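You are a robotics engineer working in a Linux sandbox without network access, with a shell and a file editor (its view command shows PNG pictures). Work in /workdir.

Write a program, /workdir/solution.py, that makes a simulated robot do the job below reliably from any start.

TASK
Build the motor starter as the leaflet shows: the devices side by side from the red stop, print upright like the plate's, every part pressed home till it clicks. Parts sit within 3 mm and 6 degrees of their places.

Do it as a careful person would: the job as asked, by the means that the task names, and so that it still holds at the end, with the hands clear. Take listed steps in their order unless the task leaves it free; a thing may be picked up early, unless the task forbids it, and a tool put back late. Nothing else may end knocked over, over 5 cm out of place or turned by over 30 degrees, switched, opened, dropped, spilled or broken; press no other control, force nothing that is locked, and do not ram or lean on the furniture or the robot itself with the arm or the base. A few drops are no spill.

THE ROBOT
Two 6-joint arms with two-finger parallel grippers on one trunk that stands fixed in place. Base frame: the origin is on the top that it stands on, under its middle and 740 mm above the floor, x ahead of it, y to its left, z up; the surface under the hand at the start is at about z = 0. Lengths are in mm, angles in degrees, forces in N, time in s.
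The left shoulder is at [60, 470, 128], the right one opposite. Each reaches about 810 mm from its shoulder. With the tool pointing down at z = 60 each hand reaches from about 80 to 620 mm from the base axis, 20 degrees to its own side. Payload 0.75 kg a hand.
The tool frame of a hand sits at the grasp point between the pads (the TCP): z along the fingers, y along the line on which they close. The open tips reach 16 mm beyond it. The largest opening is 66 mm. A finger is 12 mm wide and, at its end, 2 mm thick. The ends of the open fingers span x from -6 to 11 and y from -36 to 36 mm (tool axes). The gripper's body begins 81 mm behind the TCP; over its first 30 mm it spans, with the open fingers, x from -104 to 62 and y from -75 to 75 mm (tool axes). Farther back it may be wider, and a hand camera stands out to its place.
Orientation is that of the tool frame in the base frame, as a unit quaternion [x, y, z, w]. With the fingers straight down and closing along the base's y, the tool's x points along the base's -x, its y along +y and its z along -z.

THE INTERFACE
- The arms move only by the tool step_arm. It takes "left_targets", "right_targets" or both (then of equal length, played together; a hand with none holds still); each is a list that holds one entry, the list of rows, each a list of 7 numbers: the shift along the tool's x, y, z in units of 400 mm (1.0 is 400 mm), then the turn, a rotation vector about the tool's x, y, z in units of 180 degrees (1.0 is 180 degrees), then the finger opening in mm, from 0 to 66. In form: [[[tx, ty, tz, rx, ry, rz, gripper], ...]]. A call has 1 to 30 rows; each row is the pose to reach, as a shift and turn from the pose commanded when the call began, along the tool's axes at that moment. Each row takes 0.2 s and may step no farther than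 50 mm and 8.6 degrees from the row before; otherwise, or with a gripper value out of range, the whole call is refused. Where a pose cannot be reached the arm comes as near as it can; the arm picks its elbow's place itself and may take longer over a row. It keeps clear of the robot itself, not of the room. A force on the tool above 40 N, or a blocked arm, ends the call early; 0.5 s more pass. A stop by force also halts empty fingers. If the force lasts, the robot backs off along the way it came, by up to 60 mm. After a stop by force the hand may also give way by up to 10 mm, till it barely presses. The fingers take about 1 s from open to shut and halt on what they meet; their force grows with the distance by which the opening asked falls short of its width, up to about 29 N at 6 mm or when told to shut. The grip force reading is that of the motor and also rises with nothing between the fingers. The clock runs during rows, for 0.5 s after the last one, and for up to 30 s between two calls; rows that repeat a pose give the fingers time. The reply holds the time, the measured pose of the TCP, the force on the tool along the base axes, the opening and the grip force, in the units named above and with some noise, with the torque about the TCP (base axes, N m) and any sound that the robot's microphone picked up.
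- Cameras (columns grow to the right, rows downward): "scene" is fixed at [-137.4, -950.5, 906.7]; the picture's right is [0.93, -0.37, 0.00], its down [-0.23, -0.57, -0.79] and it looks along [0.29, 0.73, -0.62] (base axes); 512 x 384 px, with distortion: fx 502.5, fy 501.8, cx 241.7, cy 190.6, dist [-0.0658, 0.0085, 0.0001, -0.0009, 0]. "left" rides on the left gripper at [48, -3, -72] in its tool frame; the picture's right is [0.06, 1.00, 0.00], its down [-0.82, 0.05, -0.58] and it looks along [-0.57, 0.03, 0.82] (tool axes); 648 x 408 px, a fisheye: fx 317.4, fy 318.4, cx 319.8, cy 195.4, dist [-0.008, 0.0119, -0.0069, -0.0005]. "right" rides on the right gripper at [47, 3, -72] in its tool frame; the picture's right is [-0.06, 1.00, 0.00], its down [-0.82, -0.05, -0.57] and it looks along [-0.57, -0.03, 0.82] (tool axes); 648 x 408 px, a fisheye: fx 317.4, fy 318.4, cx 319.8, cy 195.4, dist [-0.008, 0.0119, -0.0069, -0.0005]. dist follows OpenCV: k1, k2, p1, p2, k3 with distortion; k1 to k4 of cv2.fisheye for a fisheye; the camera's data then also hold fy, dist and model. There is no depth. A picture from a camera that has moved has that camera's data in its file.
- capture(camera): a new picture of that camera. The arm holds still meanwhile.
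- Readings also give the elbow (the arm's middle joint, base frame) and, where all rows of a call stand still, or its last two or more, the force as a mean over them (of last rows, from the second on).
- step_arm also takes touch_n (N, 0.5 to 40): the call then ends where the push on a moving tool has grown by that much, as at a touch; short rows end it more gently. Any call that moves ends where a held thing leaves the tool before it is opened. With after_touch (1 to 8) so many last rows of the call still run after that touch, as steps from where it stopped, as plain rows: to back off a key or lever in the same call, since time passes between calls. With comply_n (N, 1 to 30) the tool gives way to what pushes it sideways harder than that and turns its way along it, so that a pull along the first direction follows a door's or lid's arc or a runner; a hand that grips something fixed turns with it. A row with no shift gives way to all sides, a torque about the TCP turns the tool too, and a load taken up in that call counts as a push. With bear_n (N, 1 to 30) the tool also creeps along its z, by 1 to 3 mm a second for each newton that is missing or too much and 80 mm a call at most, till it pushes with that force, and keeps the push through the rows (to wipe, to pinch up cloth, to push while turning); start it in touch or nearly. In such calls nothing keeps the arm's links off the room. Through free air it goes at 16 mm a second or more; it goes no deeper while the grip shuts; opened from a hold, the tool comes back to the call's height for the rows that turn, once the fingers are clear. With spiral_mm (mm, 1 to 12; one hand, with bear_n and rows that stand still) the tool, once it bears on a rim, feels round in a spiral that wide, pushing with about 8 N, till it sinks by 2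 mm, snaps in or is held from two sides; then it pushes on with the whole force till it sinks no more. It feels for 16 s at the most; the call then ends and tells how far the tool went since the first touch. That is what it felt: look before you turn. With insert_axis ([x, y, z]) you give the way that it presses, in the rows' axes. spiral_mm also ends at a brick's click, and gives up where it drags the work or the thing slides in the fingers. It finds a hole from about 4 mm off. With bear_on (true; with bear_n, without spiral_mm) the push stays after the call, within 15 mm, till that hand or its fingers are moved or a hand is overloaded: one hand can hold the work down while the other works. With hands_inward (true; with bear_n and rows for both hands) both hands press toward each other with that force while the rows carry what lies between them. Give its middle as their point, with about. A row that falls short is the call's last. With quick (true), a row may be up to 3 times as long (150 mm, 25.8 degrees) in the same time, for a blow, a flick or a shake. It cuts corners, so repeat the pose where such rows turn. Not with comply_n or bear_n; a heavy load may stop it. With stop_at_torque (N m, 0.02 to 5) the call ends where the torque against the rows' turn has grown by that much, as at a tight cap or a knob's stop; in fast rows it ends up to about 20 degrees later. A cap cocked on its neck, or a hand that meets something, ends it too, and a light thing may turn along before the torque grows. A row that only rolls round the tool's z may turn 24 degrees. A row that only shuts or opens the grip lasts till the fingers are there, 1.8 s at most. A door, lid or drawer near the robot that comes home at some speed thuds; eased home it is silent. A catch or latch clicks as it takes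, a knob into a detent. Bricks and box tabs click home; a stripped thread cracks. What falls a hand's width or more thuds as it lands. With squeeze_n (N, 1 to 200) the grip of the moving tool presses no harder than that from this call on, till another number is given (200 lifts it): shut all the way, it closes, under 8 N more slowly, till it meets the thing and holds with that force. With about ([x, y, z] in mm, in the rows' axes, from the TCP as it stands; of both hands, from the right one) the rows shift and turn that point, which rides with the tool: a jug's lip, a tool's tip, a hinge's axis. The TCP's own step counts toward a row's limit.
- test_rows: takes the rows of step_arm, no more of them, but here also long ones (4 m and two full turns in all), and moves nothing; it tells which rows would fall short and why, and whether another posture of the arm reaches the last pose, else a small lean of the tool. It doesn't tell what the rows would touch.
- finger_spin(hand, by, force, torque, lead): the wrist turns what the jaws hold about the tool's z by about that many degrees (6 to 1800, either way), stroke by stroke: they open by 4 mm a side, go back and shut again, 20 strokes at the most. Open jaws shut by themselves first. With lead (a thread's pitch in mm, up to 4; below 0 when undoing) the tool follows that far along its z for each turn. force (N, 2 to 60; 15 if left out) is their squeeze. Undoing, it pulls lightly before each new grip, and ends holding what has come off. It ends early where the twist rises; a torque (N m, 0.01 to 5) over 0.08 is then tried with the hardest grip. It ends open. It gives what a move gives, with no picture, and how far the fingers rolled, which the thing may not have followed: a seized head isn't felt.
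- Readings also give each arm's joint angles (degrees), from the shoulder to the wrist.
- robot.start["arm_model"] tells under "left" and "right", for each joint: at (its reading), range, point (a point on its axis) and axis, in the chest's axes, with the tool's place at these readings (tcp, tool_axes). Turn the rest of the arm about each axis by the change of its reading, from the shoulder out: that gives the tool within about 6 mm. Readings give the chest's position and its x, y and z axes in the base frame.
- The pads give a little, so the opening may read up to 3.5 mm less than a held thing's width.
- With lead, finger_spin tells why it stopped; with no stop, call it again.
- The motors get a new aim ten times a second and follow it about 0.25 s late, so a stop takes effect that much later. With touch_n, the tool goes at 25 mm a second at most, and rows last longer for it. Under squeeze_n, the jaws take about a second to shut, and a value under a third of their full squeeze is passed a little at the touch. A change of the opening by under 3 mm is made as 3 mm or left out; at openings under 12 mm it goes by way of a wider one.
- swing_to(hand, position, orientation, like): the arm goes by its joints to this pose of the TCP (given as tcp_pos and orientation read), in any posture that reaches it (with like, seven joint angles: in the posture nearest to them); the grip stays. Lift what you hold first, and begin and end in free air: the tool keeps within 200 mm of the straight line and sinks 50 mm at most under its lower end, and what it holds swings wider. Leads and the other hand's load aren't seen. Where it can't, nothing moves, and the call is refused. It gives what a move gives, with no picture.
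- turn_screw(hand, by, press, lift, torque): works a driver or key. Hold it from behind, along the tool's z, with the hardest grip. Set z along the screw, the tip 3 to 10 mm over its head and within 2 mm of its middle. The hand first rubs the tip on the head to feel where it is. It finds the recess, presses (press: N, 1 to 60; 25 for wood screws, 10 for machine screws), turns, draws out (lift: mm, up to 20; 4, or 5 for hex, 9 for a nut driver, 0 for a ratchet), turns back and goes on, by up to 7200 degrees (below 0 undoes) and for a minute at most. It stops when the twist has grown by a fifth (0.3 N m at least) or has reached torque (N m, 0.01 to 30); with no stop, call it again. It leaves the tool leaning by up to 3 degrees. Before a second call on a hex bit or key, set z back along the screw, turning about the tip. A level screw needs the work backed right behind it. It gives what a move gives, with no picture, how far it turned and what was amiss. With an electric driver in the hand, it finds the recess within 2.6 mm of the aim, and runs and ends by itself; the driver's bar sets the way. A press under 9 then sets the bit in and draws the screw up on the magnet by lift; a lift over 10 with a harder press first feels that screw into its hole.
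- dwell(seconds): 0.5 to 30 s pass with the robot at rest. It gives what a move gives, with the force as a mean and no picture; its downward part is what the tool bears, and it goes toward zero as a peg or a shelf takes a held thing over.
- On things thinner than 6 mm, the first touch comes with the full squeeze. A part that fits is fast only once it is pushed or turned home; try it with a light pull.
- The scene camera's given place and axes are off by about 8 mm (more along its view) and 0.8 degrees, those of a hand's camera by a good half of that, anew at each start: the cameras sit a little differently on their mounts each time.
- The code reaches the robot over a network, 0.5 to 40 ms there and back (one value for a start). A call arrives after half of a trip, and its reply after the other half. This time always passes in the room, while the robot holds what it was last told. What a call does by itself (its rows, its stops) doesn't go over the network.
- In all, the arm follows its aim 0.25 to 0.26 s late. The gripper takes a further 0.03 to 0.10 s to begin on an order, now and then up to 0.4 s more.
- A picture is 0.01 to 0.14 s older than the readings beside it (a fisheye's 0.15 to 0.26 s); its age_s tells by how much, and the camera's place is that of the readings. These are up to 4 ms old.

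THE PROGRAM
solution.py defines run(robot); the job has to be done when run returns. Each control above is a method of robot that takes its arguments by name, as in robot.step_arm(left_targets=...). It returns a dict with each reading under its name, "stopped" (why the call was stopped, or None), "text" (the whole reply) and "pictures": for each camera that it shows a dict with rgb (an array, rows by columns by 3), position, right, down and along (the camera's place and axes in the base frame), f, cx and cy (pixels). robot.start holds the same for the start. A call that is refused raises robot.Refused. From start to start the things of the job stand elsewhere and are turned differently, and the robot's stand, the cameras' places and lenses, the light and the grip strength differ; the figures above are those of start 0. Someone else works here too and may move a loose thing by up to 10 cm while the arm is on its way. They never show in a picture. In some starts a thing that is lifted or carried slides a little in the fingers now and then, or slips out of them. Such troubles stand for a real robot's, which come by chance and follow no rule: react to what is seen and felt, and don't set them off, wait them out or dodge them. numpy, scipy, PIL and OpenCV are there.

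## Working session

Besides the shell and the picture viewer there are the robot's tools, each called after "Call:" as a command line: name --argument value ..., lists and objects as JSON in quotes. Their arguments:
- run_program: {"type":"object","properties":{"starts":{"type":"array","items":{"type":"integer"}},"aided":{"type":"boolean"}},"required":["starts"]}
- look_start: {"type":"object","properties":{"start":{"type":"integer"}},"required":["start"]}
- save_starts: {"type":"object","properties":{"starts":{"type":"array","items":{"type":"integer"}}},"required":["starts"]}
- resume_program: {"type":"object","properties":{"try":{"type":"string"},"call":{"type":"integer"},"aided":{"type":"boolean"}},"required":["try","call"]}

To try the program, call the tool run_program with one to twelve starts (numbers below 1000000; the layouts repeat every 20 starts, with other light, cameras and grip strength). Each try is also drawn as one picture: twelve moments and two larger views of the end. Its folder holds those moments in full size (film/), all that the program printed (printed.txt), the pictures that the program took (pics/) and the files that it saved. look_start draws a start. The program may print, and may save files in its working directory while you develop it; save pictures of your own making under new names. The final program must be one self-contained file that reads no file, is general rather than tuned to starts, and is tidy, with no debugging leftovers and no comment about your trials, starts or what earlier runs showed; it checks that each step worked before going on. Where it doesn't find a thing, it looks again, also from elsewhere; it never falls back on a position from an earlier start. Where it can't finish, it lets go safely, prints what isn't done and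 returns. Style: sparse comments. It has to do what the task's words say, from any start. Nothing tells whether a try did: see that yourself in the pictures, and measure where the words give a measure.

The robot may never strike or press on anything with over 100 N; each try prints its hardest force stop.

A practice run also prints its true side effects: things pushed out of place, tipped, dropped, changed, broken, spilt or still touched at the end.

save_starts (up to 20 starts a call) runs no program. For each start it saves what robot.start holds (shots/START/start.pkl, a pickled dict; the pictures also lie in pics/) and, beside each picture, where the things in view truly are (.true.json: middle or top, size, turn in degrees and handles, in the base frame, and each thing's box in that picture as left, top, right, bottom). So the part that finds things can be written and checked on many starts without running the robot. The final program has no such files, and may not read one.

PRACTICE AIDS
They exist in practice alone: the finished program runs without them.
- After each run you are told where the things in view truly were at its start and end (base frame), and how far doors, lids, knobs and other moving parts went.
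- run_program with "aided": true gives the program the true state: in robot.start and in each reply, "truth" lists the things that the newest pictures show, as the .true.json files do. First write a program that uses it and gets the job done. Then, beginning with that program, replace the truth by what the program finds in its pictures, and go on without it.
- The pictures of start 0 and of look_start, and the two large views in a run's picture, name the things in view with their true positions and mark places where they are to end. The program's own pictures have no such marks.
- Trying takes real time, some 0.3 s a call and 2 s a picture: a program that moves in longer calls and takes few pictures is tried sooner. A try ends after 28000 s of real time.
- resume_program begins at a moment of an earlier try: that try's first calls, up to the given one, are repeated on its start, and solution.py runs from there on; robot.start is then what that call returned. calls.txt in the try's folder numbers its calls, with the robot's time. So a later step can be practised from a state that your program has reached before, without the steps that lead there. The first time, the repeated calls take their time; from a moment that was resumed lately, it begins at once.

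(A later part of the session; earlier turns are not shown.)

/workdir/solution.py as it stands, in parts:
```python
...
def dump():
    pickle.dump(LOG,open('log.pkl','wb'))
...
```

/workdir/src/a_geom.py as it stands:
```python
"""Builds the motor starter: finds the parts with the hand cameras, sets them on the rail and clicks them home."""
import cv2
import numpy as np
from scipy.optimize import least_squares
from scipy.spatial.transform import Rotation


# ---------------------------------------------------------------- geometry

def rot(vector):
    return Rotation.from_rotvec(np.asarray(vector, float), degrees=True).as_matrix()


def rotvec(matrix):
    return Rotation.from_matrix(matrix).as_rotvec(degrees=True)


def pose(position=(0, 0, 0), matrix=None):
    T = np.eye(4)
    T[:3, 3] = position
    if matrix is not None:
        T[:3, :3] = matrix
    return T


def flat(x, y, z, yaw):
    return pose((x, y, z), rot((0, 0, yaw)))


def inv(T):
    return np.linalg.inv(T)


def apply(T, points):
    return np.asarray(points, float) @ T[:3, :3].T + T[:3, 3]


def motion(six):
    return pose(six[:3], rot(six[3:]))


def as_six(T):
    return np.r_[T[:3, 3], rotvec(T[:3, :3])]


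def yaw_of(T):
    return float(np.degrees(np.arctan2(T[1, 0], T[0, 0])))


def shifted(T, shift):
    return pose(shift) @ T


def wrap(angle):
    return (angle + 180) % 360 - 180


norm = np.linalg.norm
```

```bash
cd /workdir && cat >> src/a_geom.py <<'EOF'


def apart(A, B):
    """The shift and turn from pose B to pose A, along the base axes."""
    return np.r_[A[:3, 3] - B[:3, 3], rotvec(A[:3, :3] @ B[:3, :3].T)]


def between(A, B, share):
    step = share * apart(B, A)
    return pose(A[:3, 3] + step[:3], rot(step[3:]) @ A[:3, :3])


def tool_pose(position, yaw=0.0, tilt=0.0):
    """Fingers down; at yaw 0 the camera is on the robot's side, and a tilt brings it over the fingers."""
    return pose(position, rot((0, 0, yaw)) @ rot((0, 180 + tilt, 0)))
EOF
python3 - <<'EOF'
s=open('/workdir/src/a_geom.py').read()
s=s.replace("\n\nnorm = np.linalg.norm\n\n\n\ndef apart","\n\ndef apart").replace("\n\nnorm = np.linalg.norm\n\n\ndef apart","\n\ndef apart")
s=s.replace("from scipy.spatial.transform import Rotation\n","from scipy.spatial.transform import Rotation\n\nnorm = np.linalg.norm\n")
open('/workdir/src/a_geom.py','w').write(s)
EOF
tail -32 src/a_geom.py
cat > src/e_arm.py <<'EOF'


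# ---------------------------------------------------------------- arms

JOINTS = [0, 1, 3, 4, 5, 6]
FRICTION = np.array([0.25, 0.68, 0.48, 0.12, 0.18, 0.15])
OPEN = 66.0


class Trouble(Exception):
    pass


class Chain:
    """An arm's joints, from the robot's own model."""

    def __init__(self, model, chest):
        self.at, self.range = np.array(model["at"])[JOINTS], np.array(model["range"])[JOINTS]
        self.points, axes = np.array(model["point"])[JOINTS] + chest, np.array(model["axis"])[JOINTS]
        self.axes = axes / norm(axes, axis=1)[:, None]
        self.tool = pose(np.add(model["tcp"], chest), rot(rotvec(np.transpose(model["tool_axes"]))))

    def forward(self, angles):
        """The tool's pose and its slopes against the joints."""
        T, axes, points = np.eye(4), [], []
        for axis, point, turn in zip(self.axes, self.points, rot(self.axes * (angles - self.at)[:, None])):
            axes.append(T[:3, :3] @ axis)
            points.append(apply(T, point))
            T = T @ pose(point - turn @ point, turn)
        T = T @ self.tool
        return T, np.vstack([np.radians(np.cross(axes, T[:3, 3] - np.array(points))).T, np.transpose(axes)])

    def solve(self, goal, angles):
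        for _ in range(40):
            T, slopes = self.forward(angles)
            miss = apart(goal, T)
            if np.abs(miss).max() < 0.002:
                inside = (angles > self.range[:, 0]) & (angles < self.range[:, 1])
                return angles if inside.all() else None
            step = np.linalg.solve(slopes.T @ slopes + 1e-5 * np.eye(6), slopes.T @ miss)
            angles = angles + step * min(1, 15 / np.abs(step).max())
        return None


class Arm:
    """Moves one tool to true poses: allows for the joints' offsets and for the friction that makes them trail."""

    def __init__(self, robot, side):
        self.robot, self.side = robot, side
        self.chain = Chain(robot.start["arm_model"][side], np.array(robot.start["chest position"]))
        self.errors = np.zeros(9)
        self.slack = np.zeros(6)
        self.opening = OPEN
        self.read(robot.start)

    def read(self, reply):
        self.reply = reply
        self.gap = reply[self.side + "_finger_gap"]
        self.force = np.array(reply.get(self.side + "_mean force", reply[self.side + "_force"]))
        self.reading = pose(reply[self.side + "_tcp_pos"],
                            Rotation.from_quat(reply[self.side + "_orientation"]).as_matrix())
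        rounded = np.array(reply[self.side + "_joint angles"])[JOINTS]
        T, slopes = self.chain.forward(rounded)
        self.angles = rounded + np.linalg.solve(slopes.T @ slopes + 3 * np.eye(6), slopes.T @ apart(self.reading, T))

    def tool_at(self, angles, errors):
        return shifted(self.chain.forward(angles + errors[:6])[0], errors[6:])

    @property
    def tool(self):
        return self.tool_at(self.angles, self.errors)

    def angles_for(self, goal):
        angles = self.chain.solve(shifted(goal, -self.errors[6:]), self.angles + self.errors[:6])
        if angles is None:
            raise Trouble("out of reach")
        return angles - self.errors[:6]

    def rows(self, aims):
        back = inv(self.chain.forward(self.angles + self.slack)[0])
        return [[*map(float, as_six(back @ aim) / (400, 400, 400, 180, 180, 180)), self.opening] for aim in aims]

    def send(self, rows, **options):
        self.read(self.robot.step_arm(**{self.side + "_targets": [rows]}, **options))
        return self.reply

    def move(self, goal, step=30.0, wind=(), **options):
        """Goes straight to goal, step mm a row. The joints in wind first back off, so that they arrive sliding."""
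        way = apart(goal, self.tool)
        count = max(norm(way[:3]) / step, norm(way[3:]) / 7)
        if count > 16:
            self.move(between(self.tool, goal, 0.5), step, **options)
            return self.reply if self.reply["stopped"] else self.move(goal, step, **options)
        before, target = self.angles, self.angles_for(goal)
        heading = target - self.angles_for(between(self.tool, goal, max(0.0, 1 - 0.3 / max(count, 0.3))))
        lead = FRICTION * np.clip(heading / 0.03, -1, 1)
        aims, start = [], before + self.slack
        if len(wind):
            lead[wind] = FRICTION[wind] * np.where(heading[wind] < 0, -1, 1)
            start = start.copy()
            start[wind] = before[wind] - 2.2 * lead[wind]
            aims = [self.chain.forward(start)[0]] * 2
        first, last = self.chain.forward(start)[0], self.chain.forward(target + lead)[0]
        shares = np.linspace(0, 1, int(1.15 * count) + 2)[1:]
        aims += [between(first, last, share) for share in shares] + [last] * 2 + [self.chain.forward(target)[0]]
        self.send(self.rows(aims), **options)
        slid = (np.abs(self.angles - before) > 0.6) | bool(self.reply["stopped"])
        slid[list(wind)] = True
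        self.slack = np.where(slid, 0, np.clip(target - self.angles, -FRICTION, FRICTION))
        return self.reply
EOF
cat > mk.sh <<'EOF'
#!/bin/bash
# usage: mk.sh extra files... ; concatenates src + extras into solution.py
cd /workdir; cat "$@" > solution.py; python3 -c "compile(open('solution.py').read(),'s','exec')"
EOF
chmod +x mk.sh
cat > e4.py <<'EOF'


import pickle, time
LOG=[]
def look(A,tag):
    rep=A.robot.capture(camera=A.side); r=dict(A.reply); r.update(rep)
    LOG.append(('look',A.side,None,None,r,tag))
def run(robot):
    np.set_printoptions(precision=2,suppress=True,linewidth=170)
    L=Arm(robot,'left'); R=Arm(robot,'right'); t0=time.time()
    def aimed(spot,yaw,tilt,dist,lean=20):
        T=tool_pose((0,0,0),yaw,tilt)
        d=np.array([-np.sin(np.radians(lean)),0,np.cos(np.radians(lean))])
        return shifted(T,np.array(spot)-apply(T,d*dist+[48,0,-72]))
    for A,s in ((R,-1),(L,1)):
        A.move(tool_pose((300,s*300,230),0,20))
    for A,s in ((L,1),(R,-1)):
        for yaw,tilt,dist in ((0,24,320),(0,5,300),(90,20,320),(90,0,240),(-60,20,280)):
            A.move(aimed((295,s*305,0),yaw,tilt,dist)); print(A.side,A.tool[:3,3],[k for k in A.reply if 'reach' in k])
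            look(A,f'b{yaw}_{tilt}')
        for yaw,tilt,dist in ((0,20,300),(90,10,240)):
            A.move(aimed((270,s*30-10,0),yaw,tilt,dist)); print(A.side,A.tool[:3,3],[k for k in A.reply if 'reach' in k])
            look(A,f'p{yaw}_{tilt}')
        A.move(tool_pose((300,s*300,230),0,20))
    rng=np.random.default_rng(1)
    for A,y in ((L,0),(R,-110)):
        A.move(tool_pose((270,y,140),90,0))
        for k in range(8):
            G=tool_pose((270+rng.uniform(-10,10),y+rng.uniform(-20,20),70),90,0)
            A.move(shifted(G,(0,0,40))); e0=apart(A.tool,shifted(G,(0,0,40)))
            A.move(shifted(G,(0,0,15)),step=15); e1=apart(A.tool,shifted(G,(0,0,15)))
            A.move(G,step=8); e2=apart(A.tool,G)
            A.move(G,wind=[0,1,2,3,4,5]); e3=apart(A.tool,G)
            A.move(G); e4=apart(A.tool,G)
            A.read(robot.dwell(seconds=2)); e5=apart(A.tool,G)
            print(A.side,e0[:3],e1[:3],e2,'wind',e3,'again',e4[:3],e5[:3])
        A.move(tool_pose((270,y,140),90,0)); A.move(tool_pose((300,300 if A is L else -300,230),0,20))
    for A,spots in ((R,[(193,-414),(193,-400),(215,-405),(191,-350),(150,-400),(270,33),(270,60)]),(L,[(188,365),(270,-55),(270,-100)])):
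        for x,y in spots:
            for yaw in (78,90,-90):
                G=tool_pose((x,y,58 if y<20 or y>100 else 105),yaw,0); 
                r=robot.test_rows(**{A.side+'_targets':[A.rows([shifted(G,(0,0,100)),G])]})
                print(A.side,x,y,yaw,r['text'][:250].replace('\n',' | '))
    print(time.time()-t0)
    pickle.dump(LOG,open('log.pkl','wb'))
EOF
./mk.sh src/a_geom.py src/e_arm.py e4.py
```

```text
    return pose(six[:3], rot(six[3:]))


def as_six(T):
    return np.r_[T[:3, 3], rotvec(T[:3, :3])]


def yaw_of(T):
    return float(np.degrees(np.arctan2(T[1, 0], T[0, 0])))


def shifted(T, shift):
    return pose(shift) @ T


def wrap(angle):
    return (angle + 180) % 360 - 180


def apart(A, B):
    """The shift and turn from pose B to pose A, along the base axes."""
    return np.r_[A[:3, 3] - B[:3, 3], rotvec(A[:3, :3] @ B[:3, :3].T)]


def between(A, B, share):
    step = share * apart(B, A)
    return pose(A[:3, 3] + step[:3], rot(step[3:]) @ A[:3, :3])


def tool_pose(position, yaw=0.0, tilt=0.0):
    """Fingers down; at yaw 0 the camera is on the robot's side, and a tilt brings it over the fingers."""
    return pose(position, rot((0, 0, yaw)) @ rot((0, 180 + tilt, 0)))
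```

Call:
run_program --starts '[0,3,8,18,1,5]' --aided true

```text
start 0: the program crashed; ended at 22 s after 13 calls; force stops 0; side effects: none; picture: runs/005_start0/film.png
truly, at the start (base frame, mm): circuit breaker middle [240.0, 358.0, 44.0], turned -87.0 degrees; fuse holder middle [240.0, 283.0, 43.0], turned -94.0 degrees; rail contactor middle [240.0, 212.0, 42.0], turned -88.0 degrees; blue timer middle [370.0, 369.0, 42.0], turned -92.0 degrees; relay socket middle [370.0, 307.0, 27.0], turned -85.0 degrees; grey terminal middle [237.0, -243.0, 31.0], turned -93.0 degrees; grey terminal middle [232.0, -295.0, 31.0], turned -100.0 degrees; grey terminal middle [226.0, -346.0, 31.0], turned -94.0 degrees; blue terminal middle [221.0, -400.0, 31.0], turned -98.0 degrees; earth terminal middle [322.0, -252.0, 31.0], turned -91.0 degrees; end stop middle [316.0, -307.0, 27.0], turned -93.0 degrees; fuse carrier middle [310.0, -366.0, 19.0], turned -92.0 degrees; auxiliary block middle [370.0, 225.0, 20.0], turned -86.0 degrees; orange relay middle [401.0, -291.0, 25.0], turned -92.0 degrees; yellow marker middle [392.0, -375.0, 19.0], turned -92.0 degrees; mounting plate middle [270.0, -25.0, 24.0], turned -90.0 degrees
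truly, at the end (base frame, mm): circuit breaker middle [240.0, 358.0, 44.0], turned -87.0 degrees; fuse holder middle [240.0, 283.0, 43.0], turned -94.0 degrees; rail contactor middle [240.0, 212.0, 42.0], turned -88.0 degrees; blue timer middle [370.0, 369.0, 42.0], turned -92.0 degrees; relay socket middle [370.0, 307.0, 27.0], turned -85.0 degrees; grey terminal middle [237.0, -243.0, 31.0], turned -93.0 degrees; grey terminal middle [232.0, -295.0, 31.0], turned -100.0 degrees; grey terminal middle [226.0, -346.0, 31.0], turned -94.0 degrees; blue terminal middle [221.0, -400.0, 31.0], turned -98.0 degrees; earth terminal middle [322.0, -252.0, 31.0], turned -91.0 degrees; end stop middle [316.0, -307.0, 27.0], turned -93.0 degrees; fuse carrier middle [310.0, -366.0, 19.0], turned -92.0 degrees; auxiliary block middle [370.0, 225.0, 20.0], turned -86.0 degrees; orange relay middle [401.0, -291.0, 25.0], turned -92.0 degrees; yellow marker middle [392.0, -375.0, 19.0], turned -92.0 degrees; switchgear kit board middle [308.0, 287.0, 4.0], turned -90.0 degrees
left [331.38 305.64 234.67] []
left [257.57 305.47 215.78] []
left [295.39 325.23 236.08] []
left [295.79 271.57 151.22] []
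left [305.07 290.42 199.3 ] []
Traceback (most recent call last):
  File "solution.py", line 204, in run
    A.move(aimed((270,s*30-10,0),yaw,tilt,dist)); print(A.side,A.tool[:3,3],[k for k in A.reply if 'reach' in k])
    ~~~~~~^^^^^^^^^^^^^^^^^^^^^^^^^^^^^^^^^^^^^^
  File "solution.py", line 166, in move
    before, target = self.angles, self.angles_for(goal)
                                  ~~~~~~~~~~~~~~~^^^^^^
  File "solution.py", line 148, in angles_for
    raise Trouble("out of reach")
<run_path>.Trouble: out of reach

start 3: the program crashed; ended at 22 s after 13 calls; force stops 0; side effects: none; picture: runs/005_start3/film.png
truly, at the start (base frame, mm): circuit breaker middle [243.0, 337.0, 44.0], turned -83.0 degrees; fuse holder middle [248.0, 262.0, 43.0], turned -90.0 degrees; rail contactor middle [253.0, 191.0, 42.0], turned -84.0 degrees; blue timer middle [372.0, 357.0, 42.0], turned -88.0 degrees; relay socket middle [376.0, 295.0, 27.0], turned -81.0 degrees; grey terminal middle [213.0, -244.0, 31.0], turned -90.0 degrees; grey terminal middle [210.0, -296.0, 31.0], turned -97.0 degrees; grey terminal middle [208.0, -347.0, 31.0], turned -91.0 degrees; blue terminal middle [205.0, -401.0, 31.0], turned -95.0 degrees; earth terminal middle [298.0, -248.0, 31.0], turned -88.0 degrees; end stop middle [295.0, -303.0, 27.0], turned -90.0 degrees; fuse carrier middle [292.0, -363.0, 19.0], turned -89.0 degrees; auxiliary block middle [382.0, 213.0, 20.0], turned -82.0 degrees; orange relay middle [379.0, -282.0, 25.0], turned -89.0 degrees; yellow marker middle [375.0, -367.0, 19.0], turned -89.0 degrees; mounting plate middle [270.0, -25.0, 24.0], turned -90.0 degrees
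truly, at the end (base frame, mm): circuit breaker middle [243.0, 337.0, 44.0], turned -83.0 degrees; fuse holder middle [248.0, 262.0, 43.0], turned -90.0 degrees; rail contactor middle [253.0, 191.0, 42.0], turned -84.0 degrees; blue timer middle [372.0, 357.0, 42.0], turned -88.0 degrees; relay socket middle [376.0, 295.0, 27.0], turned -81.0 degrees; grey terminal middle [213.0, -244.0, 31.0], turned -90.0 degrees; grey terminal middle [210.0, -296.0, 31.0], turned -97.0 degrees; grey terminal middle [208.0, -347.0, 31.0], turned -91.0 degrees; blue terminal middle [205.0, -401.0, 31.0], turned -95.0 degrees; earth terminal middle [298.0, -248.0, 31.0], turned -88.0 degrees; end stop middle [295.0, -303.0, 27.0], turned -90.0 degrees; fuse carrier middle [292.0, -363.0, 19.0], turned -89.0 degrees; auxiliary block middle [382.0, 213.0, 20.0], turned -82.0 degrees; orange relay middle [379.0, -282.0, 25.0], turned -89.0 degrees; yellow marker middle [375.0, -367.0, 19.0], turned -89.0 degrees; switchgear kit board middle [316.0, 271.0, 4.0], turned -86.0 degrees
left [330.71 304.86 232.12] []
left [261.11 306.41 214.84] []
left [293.58 324.89 236.81] []
left [296.3  270.07 150.61] []
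left [307.42 288.86 199.92] []
Traceback (most recent call last):
  File "solution.py", line 204, in run
    A.move(aimed((270,s*30-10,0),yaw,tilt,dist)); print(A.side,A.tool[:3,3],[k for k in A.reply if 'reach' in k])
    ~~~~~~^^^^^^^^^^^^^^^^^^^^^^^^^^^^^^^^^^^^^^
  File "solution.py", line 166, in move
    before, target = self.angles, self.angles_for(goal)
                                  ~~~~~~~~~~~~~~~^^^^^^
  File "solution.py", line 148, in angles_for
    raise Trouble("out of reach")
<run_path>.Trouble: out of reach

start 8: the program crashed; ended at 22 s after 13 calls; force stops 0; side effects: none; picture: runs/005_start8/film.png
truly, at the start (base frame, mm): circuit breaker middle [225.0, 350.0, 44.0], turned -84.0 degrees; fuse holder middle [229.0, 275.0, 43.0], turned -91.0 degrees; rail contactor middle [233.0, 204.0, 42.0], turned -85.0 degrees; blue timer middle [354.0, 369.0, 42.0], turned -89.0 degrees; relay socket middle [358.0, 307.0, 27.0], turned -82.0 degrees; grey terminal middle [218.0, -256.0, 31.0], turned -96.0 degrees; grey terminal middle [210.0, -308.0, 31.0], turned -103.0 degrees; grey terminal middle [201.0, -359.0, 31.0], turned -97.0 degrees; blue terminal middle [193.0, -412.0, 31.0], turned -101.0 degrees; earth terminal middle [302.0, -270.0, 31.0], turned -94.0 degrees; end stop middle [293.0, -324.0, 27.0], turned -96.0 degrees; fuse carrier middle [284.0, -384.0, 19.0], turned -95.0 degrees; auxiliary block middle [362.0, 225.0, 20.0], turned -83.0 degrees; orange relay middle [379.0, -313.0, 25.0], turned -95.0 degrees; yellow marker middle [366.0, -397.0, 19.0], turned -95.0 degrees; mounting plate middle [270.0, -25.0, 24.0], turned -90.0 degrees
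truly, at the end (base frame, mm): circuit breaker middle [225.0, 350.0, 44.0], turned -84.0 degrees; fuse holder middle [229.0, 275.0, 43.0], turned -91.0 degrees; rail contactor middle [233.0, 204.0, 42.0], turned -85.0 degrees; blue timer middle [354.0, 369.0, 42.0], turned -89.0 degrees; relay socket middle [358.0, 307.0, 27.0], turned -82.0 degrees; grey terminal middle [218.0, -256.0, 31.0], turned -96.0 degrees; grey terminal middle [210.0, -308.0, 31.0], turned -103.0 degrees; grey terminal middle [201.0, -359.0, 31.0], turned -97.0 degrees; blue terminal middle [193.0, -412.0, 31.0], turned -101.0 degrees; earth terminal middle [302.0, -270.0, 31.0], turned -94.0 degrees; end stop middle [293.0, -324.0, 27.0], turned -96.0 degrees; fuse carrier middle [284.0, -384.0, 19.0], turned -95.0 degrees; auxiliary block middle [362.0, 225.0, 20.0], turned -83.0 degrees; orange relay middle [379.0, -313.0, 25.0], turned -95.0 degrees; yellow marker middle [366.0, -397.0, 19.0], turned -95.0 degrees; switchgear kit board middle [297.0, 284.0, 4.0], turned -87.0 degrees
left [332.58 304.31 233.22] []
left [259.09 305.87 215.9 ] []
left [293.07 325.48 234.91] []
left [296.91 271.99 153.49] []
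left [304.82 289.07 200.03] []
Traceback (most recent call last):
  File "solution.py", line 204, in run
    A.move(aimed((270,s*30-10,0),yaw,tilt,dist)); print(A.side,A.tool[:3,3],[k for k in A.reply if 'reach' in k])
    ~~~~~~^^^^^^^^^^^^^^^^^^^^^^^^^^^^^^^^^^^^^^
  File "solution.py", line 166, in move
    before, target = self.angles, self.angles_for(goal)
                                  ~~~~~~~~~~~~~~~^^^^^^
  File "solution.py", line 148, in angles_for
    raise Trouble("out of reach")
<run_path>.Trouble: out of reach

start 18: the program crashed; ended at 23 s after 13 calls; force stops 0; side effects: none; picture: runs/005_start18/film.png
truly, at the start (base frame, mm): circuit breaker middle [254.0, 360.0, 44.0], turned -88.0 degrees; fuse holder middle [253.0, 285.0, 43.0], turned -95.0 degrees; rail contactor middle [252.0, 214.0, 42.0], turned -89.0 degrees; blue timer middle [385.0, 371.0, 42.0], turned -93.0 degrees; relay socket middle [384.0, 309.0, 27.0], turned -86.0 degrees; grey terminal middle [224.0, -247.0, 31.0], turned -90.0 degrees; grey terminal middle [221.0, -299.0, 31.0], turned -97.0 degrees; grey terminal middle [218.0, -351.0, 31.0], turned -91.0 degrees; blue terminal middle [215.0, -405.0, 31.0], turned -95.0 degrees; earth terminal middle [308.0, -252.0, 31.0], turned -88.0 degrees; end stop middle [305.0, -307.0, 27.0], turned -90.0 degrees; fuse carrier middle [302.0, -367.0, 19.0], turned -89.0 degrees; auxiliary block middle [383.0, 227.0, 20.0], turned -87.0 degrees; orange relay middle [390.0, -287.0, 25.0], turned -89.0 degrees; yellow marker middle [385.0, -371.0, 19.0], turned -89.0 degrees; mounting plate middle [270.0, -25.0, 24.0], turned -90.0 degrees
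truly, at the end (base frame, mm): circuit breaker middle [254.0, 360.0, 44.0], turned -88.0 degrees; fuse holder middle [253.0, 285.0, 43.0], turned -95.0 degrees; rail contactor middle [252.0, 214.0, 42.0], turned -89.0 degrees; blue timer middle [385.0, 371.0, 42.0], turned -93.0 degrees; relay socket middle [384.0, 309.0, 27.0], turned -86.0 degrees; grey terminal middle [224.0, -247.0, 31.0], turned -90.0 degrees; grey terminal middle [221.0, -299.0, 31.0], turned -97.0 degrees; grey terminal middle [218.0, -351.0, 31.0], turned -91.0 degrees; blue terminal middle [215.0, -405.0, 31.0], turned -95.0 degrees; earth terminal middle [308.0, -252.0, 31.0], turned -88.0 degrees; end stop middle [305.0, -307.0, 27.0], turned -90.0 degrees; fuse carrier middle [302.0, -367.0, 19.0], turned -89.0 degrees; auxiliary block middle [383.0, 227.0, 20.0], turned -87.0 degrees; orange relay middle [390.0, -287.0, 25.0], turned -89.0 degrees; yellow marker middle [385.0, -371.0, 19.0], turned -89.0 degrees; switchgear kit board middle [321.0, 289.0, 4.0], turned -91.0 degrees
left [331.04 304.48 236.61] []
left [259.32 306.1  215.6 ] []
left [293.19 325.77 234.88] []
left [296.14 270.2  151.49] []
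left [305.02 289.09 199.69] []
Traceback (most recent call last):
  File "solution.py", line 204, in run
    A.move(aimed((270,s*30-10,0),yaw,tilt,dist)); print(A.side,A.tool[:3,3],[k for k in A.reply if 'reach' in k])
    ~~~~~~^^^^^^^^^^^^^^^^^^^^^^^^^^^^^^^^^^^^^^
  File "solution.py", line 166, in move
    before, target = self.angles, self.angles_for(goal)
                                  ~~~~~~~~~~~~~~~^^^^^^
  File "solution.py", line 148, in angles_for
    raise Trouble("out of reach")
<run_path>.Trouble: out of reach

start 1: the program crashed; ended at 23 s after 13 calls; force stops 0; side effects: none; picture: runs/005_start1/film.png
truly, at the start (base frame, mm): circuit breaker middle [188.0, 358.0, 44.0], turned -80.0 degrees; fuse holder middle [197.0, 284.0, 43.0], turned -87.0 degrees; rail contactor middle [205.0, 213.0, 42.0], turned -81.0 degrees; blue timer middle [316.0, 385.0, 42.0], turned -85.0 degrees; relay socket middle [323.0, 324.0, 27.0], turned -78.0 degrees; grey terminal middle [240.0, -246.0, 31.0], turned -89.0 degrees; grey terminal middle [238.0, -298.0, 31.0], turned -96.0 degrees; grey terminal middle [235.0, -350.0, 31.0], turned -90.0 degrees; blue terminal middle [233.0, -404.0, 31.0], turned -94.0 degrees; earth terminal middle [325.0, -250.0, 31.0], turned -87.0 degrees; end stop middle [322.0, -305.0, 27.0], turned -89.0 degrees; fuse carrier middle [320.0, -365.0, 19.0], turned -88.0 degrees; auxiliary block middle [333.0, 242.0, 20.0], turned -79.0 degrees; orange relay middle [406.0, -283.0, 25.0], turned -88.0 degrees; yellow marker middle [403.0, -368.0, 19.0], turned -88.0 degrees; mounting plate middle [270.0, -25.0, 24.0], turned -90.0 degrees
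truly, at the end (base frame, mm): circuit breaker middle [188.0, 358.0, 44.0], turned -80.0 degrees; fuse holder middle [197.0, 284.0, 43.0], turned -87.0 degrees; rail contactor middle [205.0, 213.0, 42.0], turned -81.0 degrees; blue timer middle [316.0, 385.0, 42.0], turned -85.0 degrees; relay socket middle [323.0, 324.0, 27.0], turned -78.0 degrees; grey terminal middle [240.0, -246.0, 31.0], turned -89.0 degrees; grey terminal middle [238.0, -298.0, 31.0], turned -96.0 degrees; grey terminal middle [235.0, -350.0, 31.0], turned -90.0 degrees; blue terminal middle [233.0, -404.0, 31.0], turned -94.0 degrees; earth terminal middle [325.0, -250.0, 31.0], turned -87.0 degrees; end stop middle [322.0, -305.0, 27.0], turned -89.0 degrees; fuse carrier middle [320.0, -365.0, 19.0], turned -88.0 degrees; auxiliary block middle [333.0, 242.0, 20.0], turned -79.0 degrees; orange relay middle [406.0, -283.0, 25.0], turned -88.0 degrees; yellow marker middle [403.0, -368.0, 19.0], turned -88.0 degrees; switchgear kit board middle [264.0, 296.0, 4.0], turned -83.0 degrees
left [331.78 305.15 236.4 ] []
left [259.2  305.72 216.62] []
left [294.1  325.51 234.72] []
left [296.73 272.62 149.71] []
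left [306.05 288.69 200.49] []
Traceback (most recent call last):
  File "solution.py", line 204, in run
    A.move(aimed((270,s*30-10,0),yaw,tilt,dist)); print(A.side,A.tool[:3,3],[k for k in A.reply if 'reach' in k])
    ~~~~~~^^^^^^^^^^^^^^^^^^^^^^^^^^^^^^^^^^^^^^
  File "solution.py", line 166, in move
    before, target = self.angles, self.angles_for(goal)
                                  ~~~~~~~~~~~~~~~^^^^^^
  File "solution.py", line 148, in angles_for
    raise Trouble("out of reach")
<run_path>.Trouble: out of reach

start 5: the program crashed; ended at 22 s after 13 calls; force stops 0; side effects: none; picture: runs/005_start5/film.png
truly, at the start (base frame, mm): circuit breaker middle [200.0, 363.0, 44.0], turned -83.0 degrees; fuse holder middle [206.0, 289.0, 43.0], turned -90.0 degrees; rail contactor middle [212.0, 218.0, 42.0], turned -84.0 degrees; blue timer middle [329.0, 385.0, 42.0], turned -88.0 degrees; relay socket middle [334.0, 324.0, 27.0], turned -81.0 degrees; grey terminal middle [230.0, -255.0, 31.0], turned -87.0 degrees; grey terminal middle [230.0, -307.0, 31.0], turned -94.0 degrees; grey terminal middle [230.0, -359.0, 31.0], turned -88.0 degrees; blue terminal middle [230.0, -413.0, 31.0], turned -92.0 degrees; earth terminal middle [315.0, -255.0, 31.0], turned -85.0 degrees; end stop middle [315.0, -310.0, 27.0], turned -87.0 degrees; fuse carrier middle [315.0, -370.0, 19.0], turned -86.0 degrees; auxiliary block middle [340.0, 242.0, 20.0], turned -82.0 degrees; orange relay middle [398.0, -285.0, 25.0], turned -86.0 degrees; yellow marker middle [398.0, -370.0, 19.0], turned -86.0 degrees; mounting plate middle [270.0, -25.0, 24.0], turned -90.0 degrees
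truly, at the end (base frame, mm): circuit breaker middle [200.0, 363.0, 44.0], turned -83.0 degrees; fuse holder middle [206.0, 289.0, 43.0], turned -90.0 degrees; rail contactor middle [212.0, 218.0, 42.0], turned -84.0 degrees; blue timer middle [329.0, 385.0, 42.0], turned -88.0 degrees; relay socket middle [334.0, 324.0, 27.0], turned -81.0 degrees; grey terminal middle [230.0, -255.0, 31.0], turned -87.0 degrees; grey terminal middle [230.0, -307.0, 31.0], turned -94.0 degrees; grey terminal middle [230.0, -359.0, 31.0], turned -88.0 degrees; blue terminal middle [230.0, -413.0, 31.0], turned -92.0 degrees; earth terminal middle [315.0, -255.0, 31.0], turned -85.0 degrees; end stop middle [315.0, -310.0, 27.0], turned -87.0 degrees; fuse carrier middle [315.0, -370.0, 19.0], turned -86.0 degrees; auxiliary block middle [340.0, 242.0, 20.0], turned -82.0 degrees; orange relay middle [398.0, -285.0, 25.0], turned -86.0 degrees; yellow marker middle [398.0, -370.0, 19.0], turned -86.0 degrees; switchgear kit board middle [274.0, 299.0, 4.0], turned -86.0 degrees
left [330.83 302.98 233.01] []
left [259.59 306.94 215.51] []
left [292.03 324.25 235.4 ] []
left [297.74 272.08 151.89] []
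left [306.42 289.77 201.19] []
Traceback (most recent call last):
  File "solution.py", line 204, in run
    A.move(aimed((270,s*30-10,0),yaw,tilt,dist)); print(A.side,A.tool[:3,3],[k for k in A.reply if 'reach' in k])
    ~~~~~~^^^^^^^^^^^^^^^^^^^^^^^^^^^^^^^^^^^^^^
  File "solution.py", line 166, in move
    before, target = self.angles, self.angles_for(goal)
                                  ~~~~~~~~~~~~~~~^^^^^^
  File "solution.py", line 148, in angles_for
    raise Trouble("out of reach")
<run_path>.Trouble: out of reach
```

```bash
cd /workdir && cat > mock.py <<'EOF'
import sys,pickle,os,numpy as np
G={}; exec(open('/workdir/solution.py').read(),G)
pose,motion,Rotation=G['pose'],G['motion'],G['Rotation']
class Mock:
    class Refused(Exception): pass
    def __init__(s,n):
        s.start=pickle.load(open(f'/workdir/shots/{n}/start.pkl','rb')); s.r={k:v for k,v in s.start.items() if k!='pictures'}; s.n=0
        s.ch={k:G['Chain'](s.start['arm_model'][k],np.array([0,0,128.])) for k in('left','right')}; s.q={k:s.ch[k].at for k in s.ch}
    def step_arm(s,**kw):
        s.n+=1
        for k in s.ch:
            if k+'_targets' not in kw: continue
            rows=np.array(kw[k+'_targets'][0]); assert len(rows)<=30,len(rows)
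            T0=s.ch[k].forward(s.q[k])[0]; P=T0
            for r in rows:
                T=T0@motion(r[:6]*[400,400,400,180,180,180]); d=G['apart'](T,P); P=T
                assert np.linalg.norm(d[:3])<=50 and np.linalg.norm(d[3:])<=8.6,d
                q=s.ch[k].solve(T,s.q[k]); assert q is not None,T; s.q[k]=q
            s.r.update({k+'_tcp_pos':T[:3,3],k+'_orientation':Rotation.from_matrix(T[:3,:3]).as_quat(),k+'_joint angles':np.insert(q,2,0),k+'_finger_gap':r[6]})
        return dict(s.r,stopped=None,text='')
    def dwell(s,**kw): return dict(s.r,stopped=None,text='')
    def test_rows(s,**kw): return dict(text='')
    def capture(s,camera): return dict(stopped=None,text='',pictures={camera:s.start['pictures'][camera]})
os.chdir('/workdir/tmp'); m=Mock(0); G['run'](m); print('calls',m.n)
EOF
sed -i 's/for yaw,tilt,dist in ((0,20,300),(90,10,240)):/for yaw,tilt,dist in ((0,0,290),(90,0,230),(-s*50,-5,290)):/' e4.py && ./mk.sh src/a_geom.py src/e_arm.py e4.py && python3 mock.py | cut -c1-150 | grep -v wind | head -30
```

```text
left [331.89 305.   233.92] []
left [258.9  305.   213.87] []
left [295.   325.48 235.93] []
left [295.   270.92 153.53] []
left [305.24 287.26 195.93] []
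left [218.81  20.   200.51] []
left [270.   -10.66 144.13] []
left [225.99  72.45 195.29] []
right [ 331.89 -305.    233.92] []
right [ 258.9  -305.    213.87] []
right [ 295.   -284.52  235.93] []
right [ 295.   -339.08  153.53] []
right [ 305.24 -322.74  195.93] []
right [218.81 -40.   200.51] []
right [270.   -70.66 144.13] []
right [225.99 -92.45 195.29] []
right 193 -414 78 
right 193 -414 90 
right 193 -414 -90 
right 193 -400 78 
right 193 -400 90 
right 193 -400 -90 
right 215 -405 78 
right 215 -405 90 
right 215 -405 -90 
right 191 -350 78 
right 191 -350 90 
right 191 -350 -90 
right 150 -400 78 
right 150 -400 90 
```

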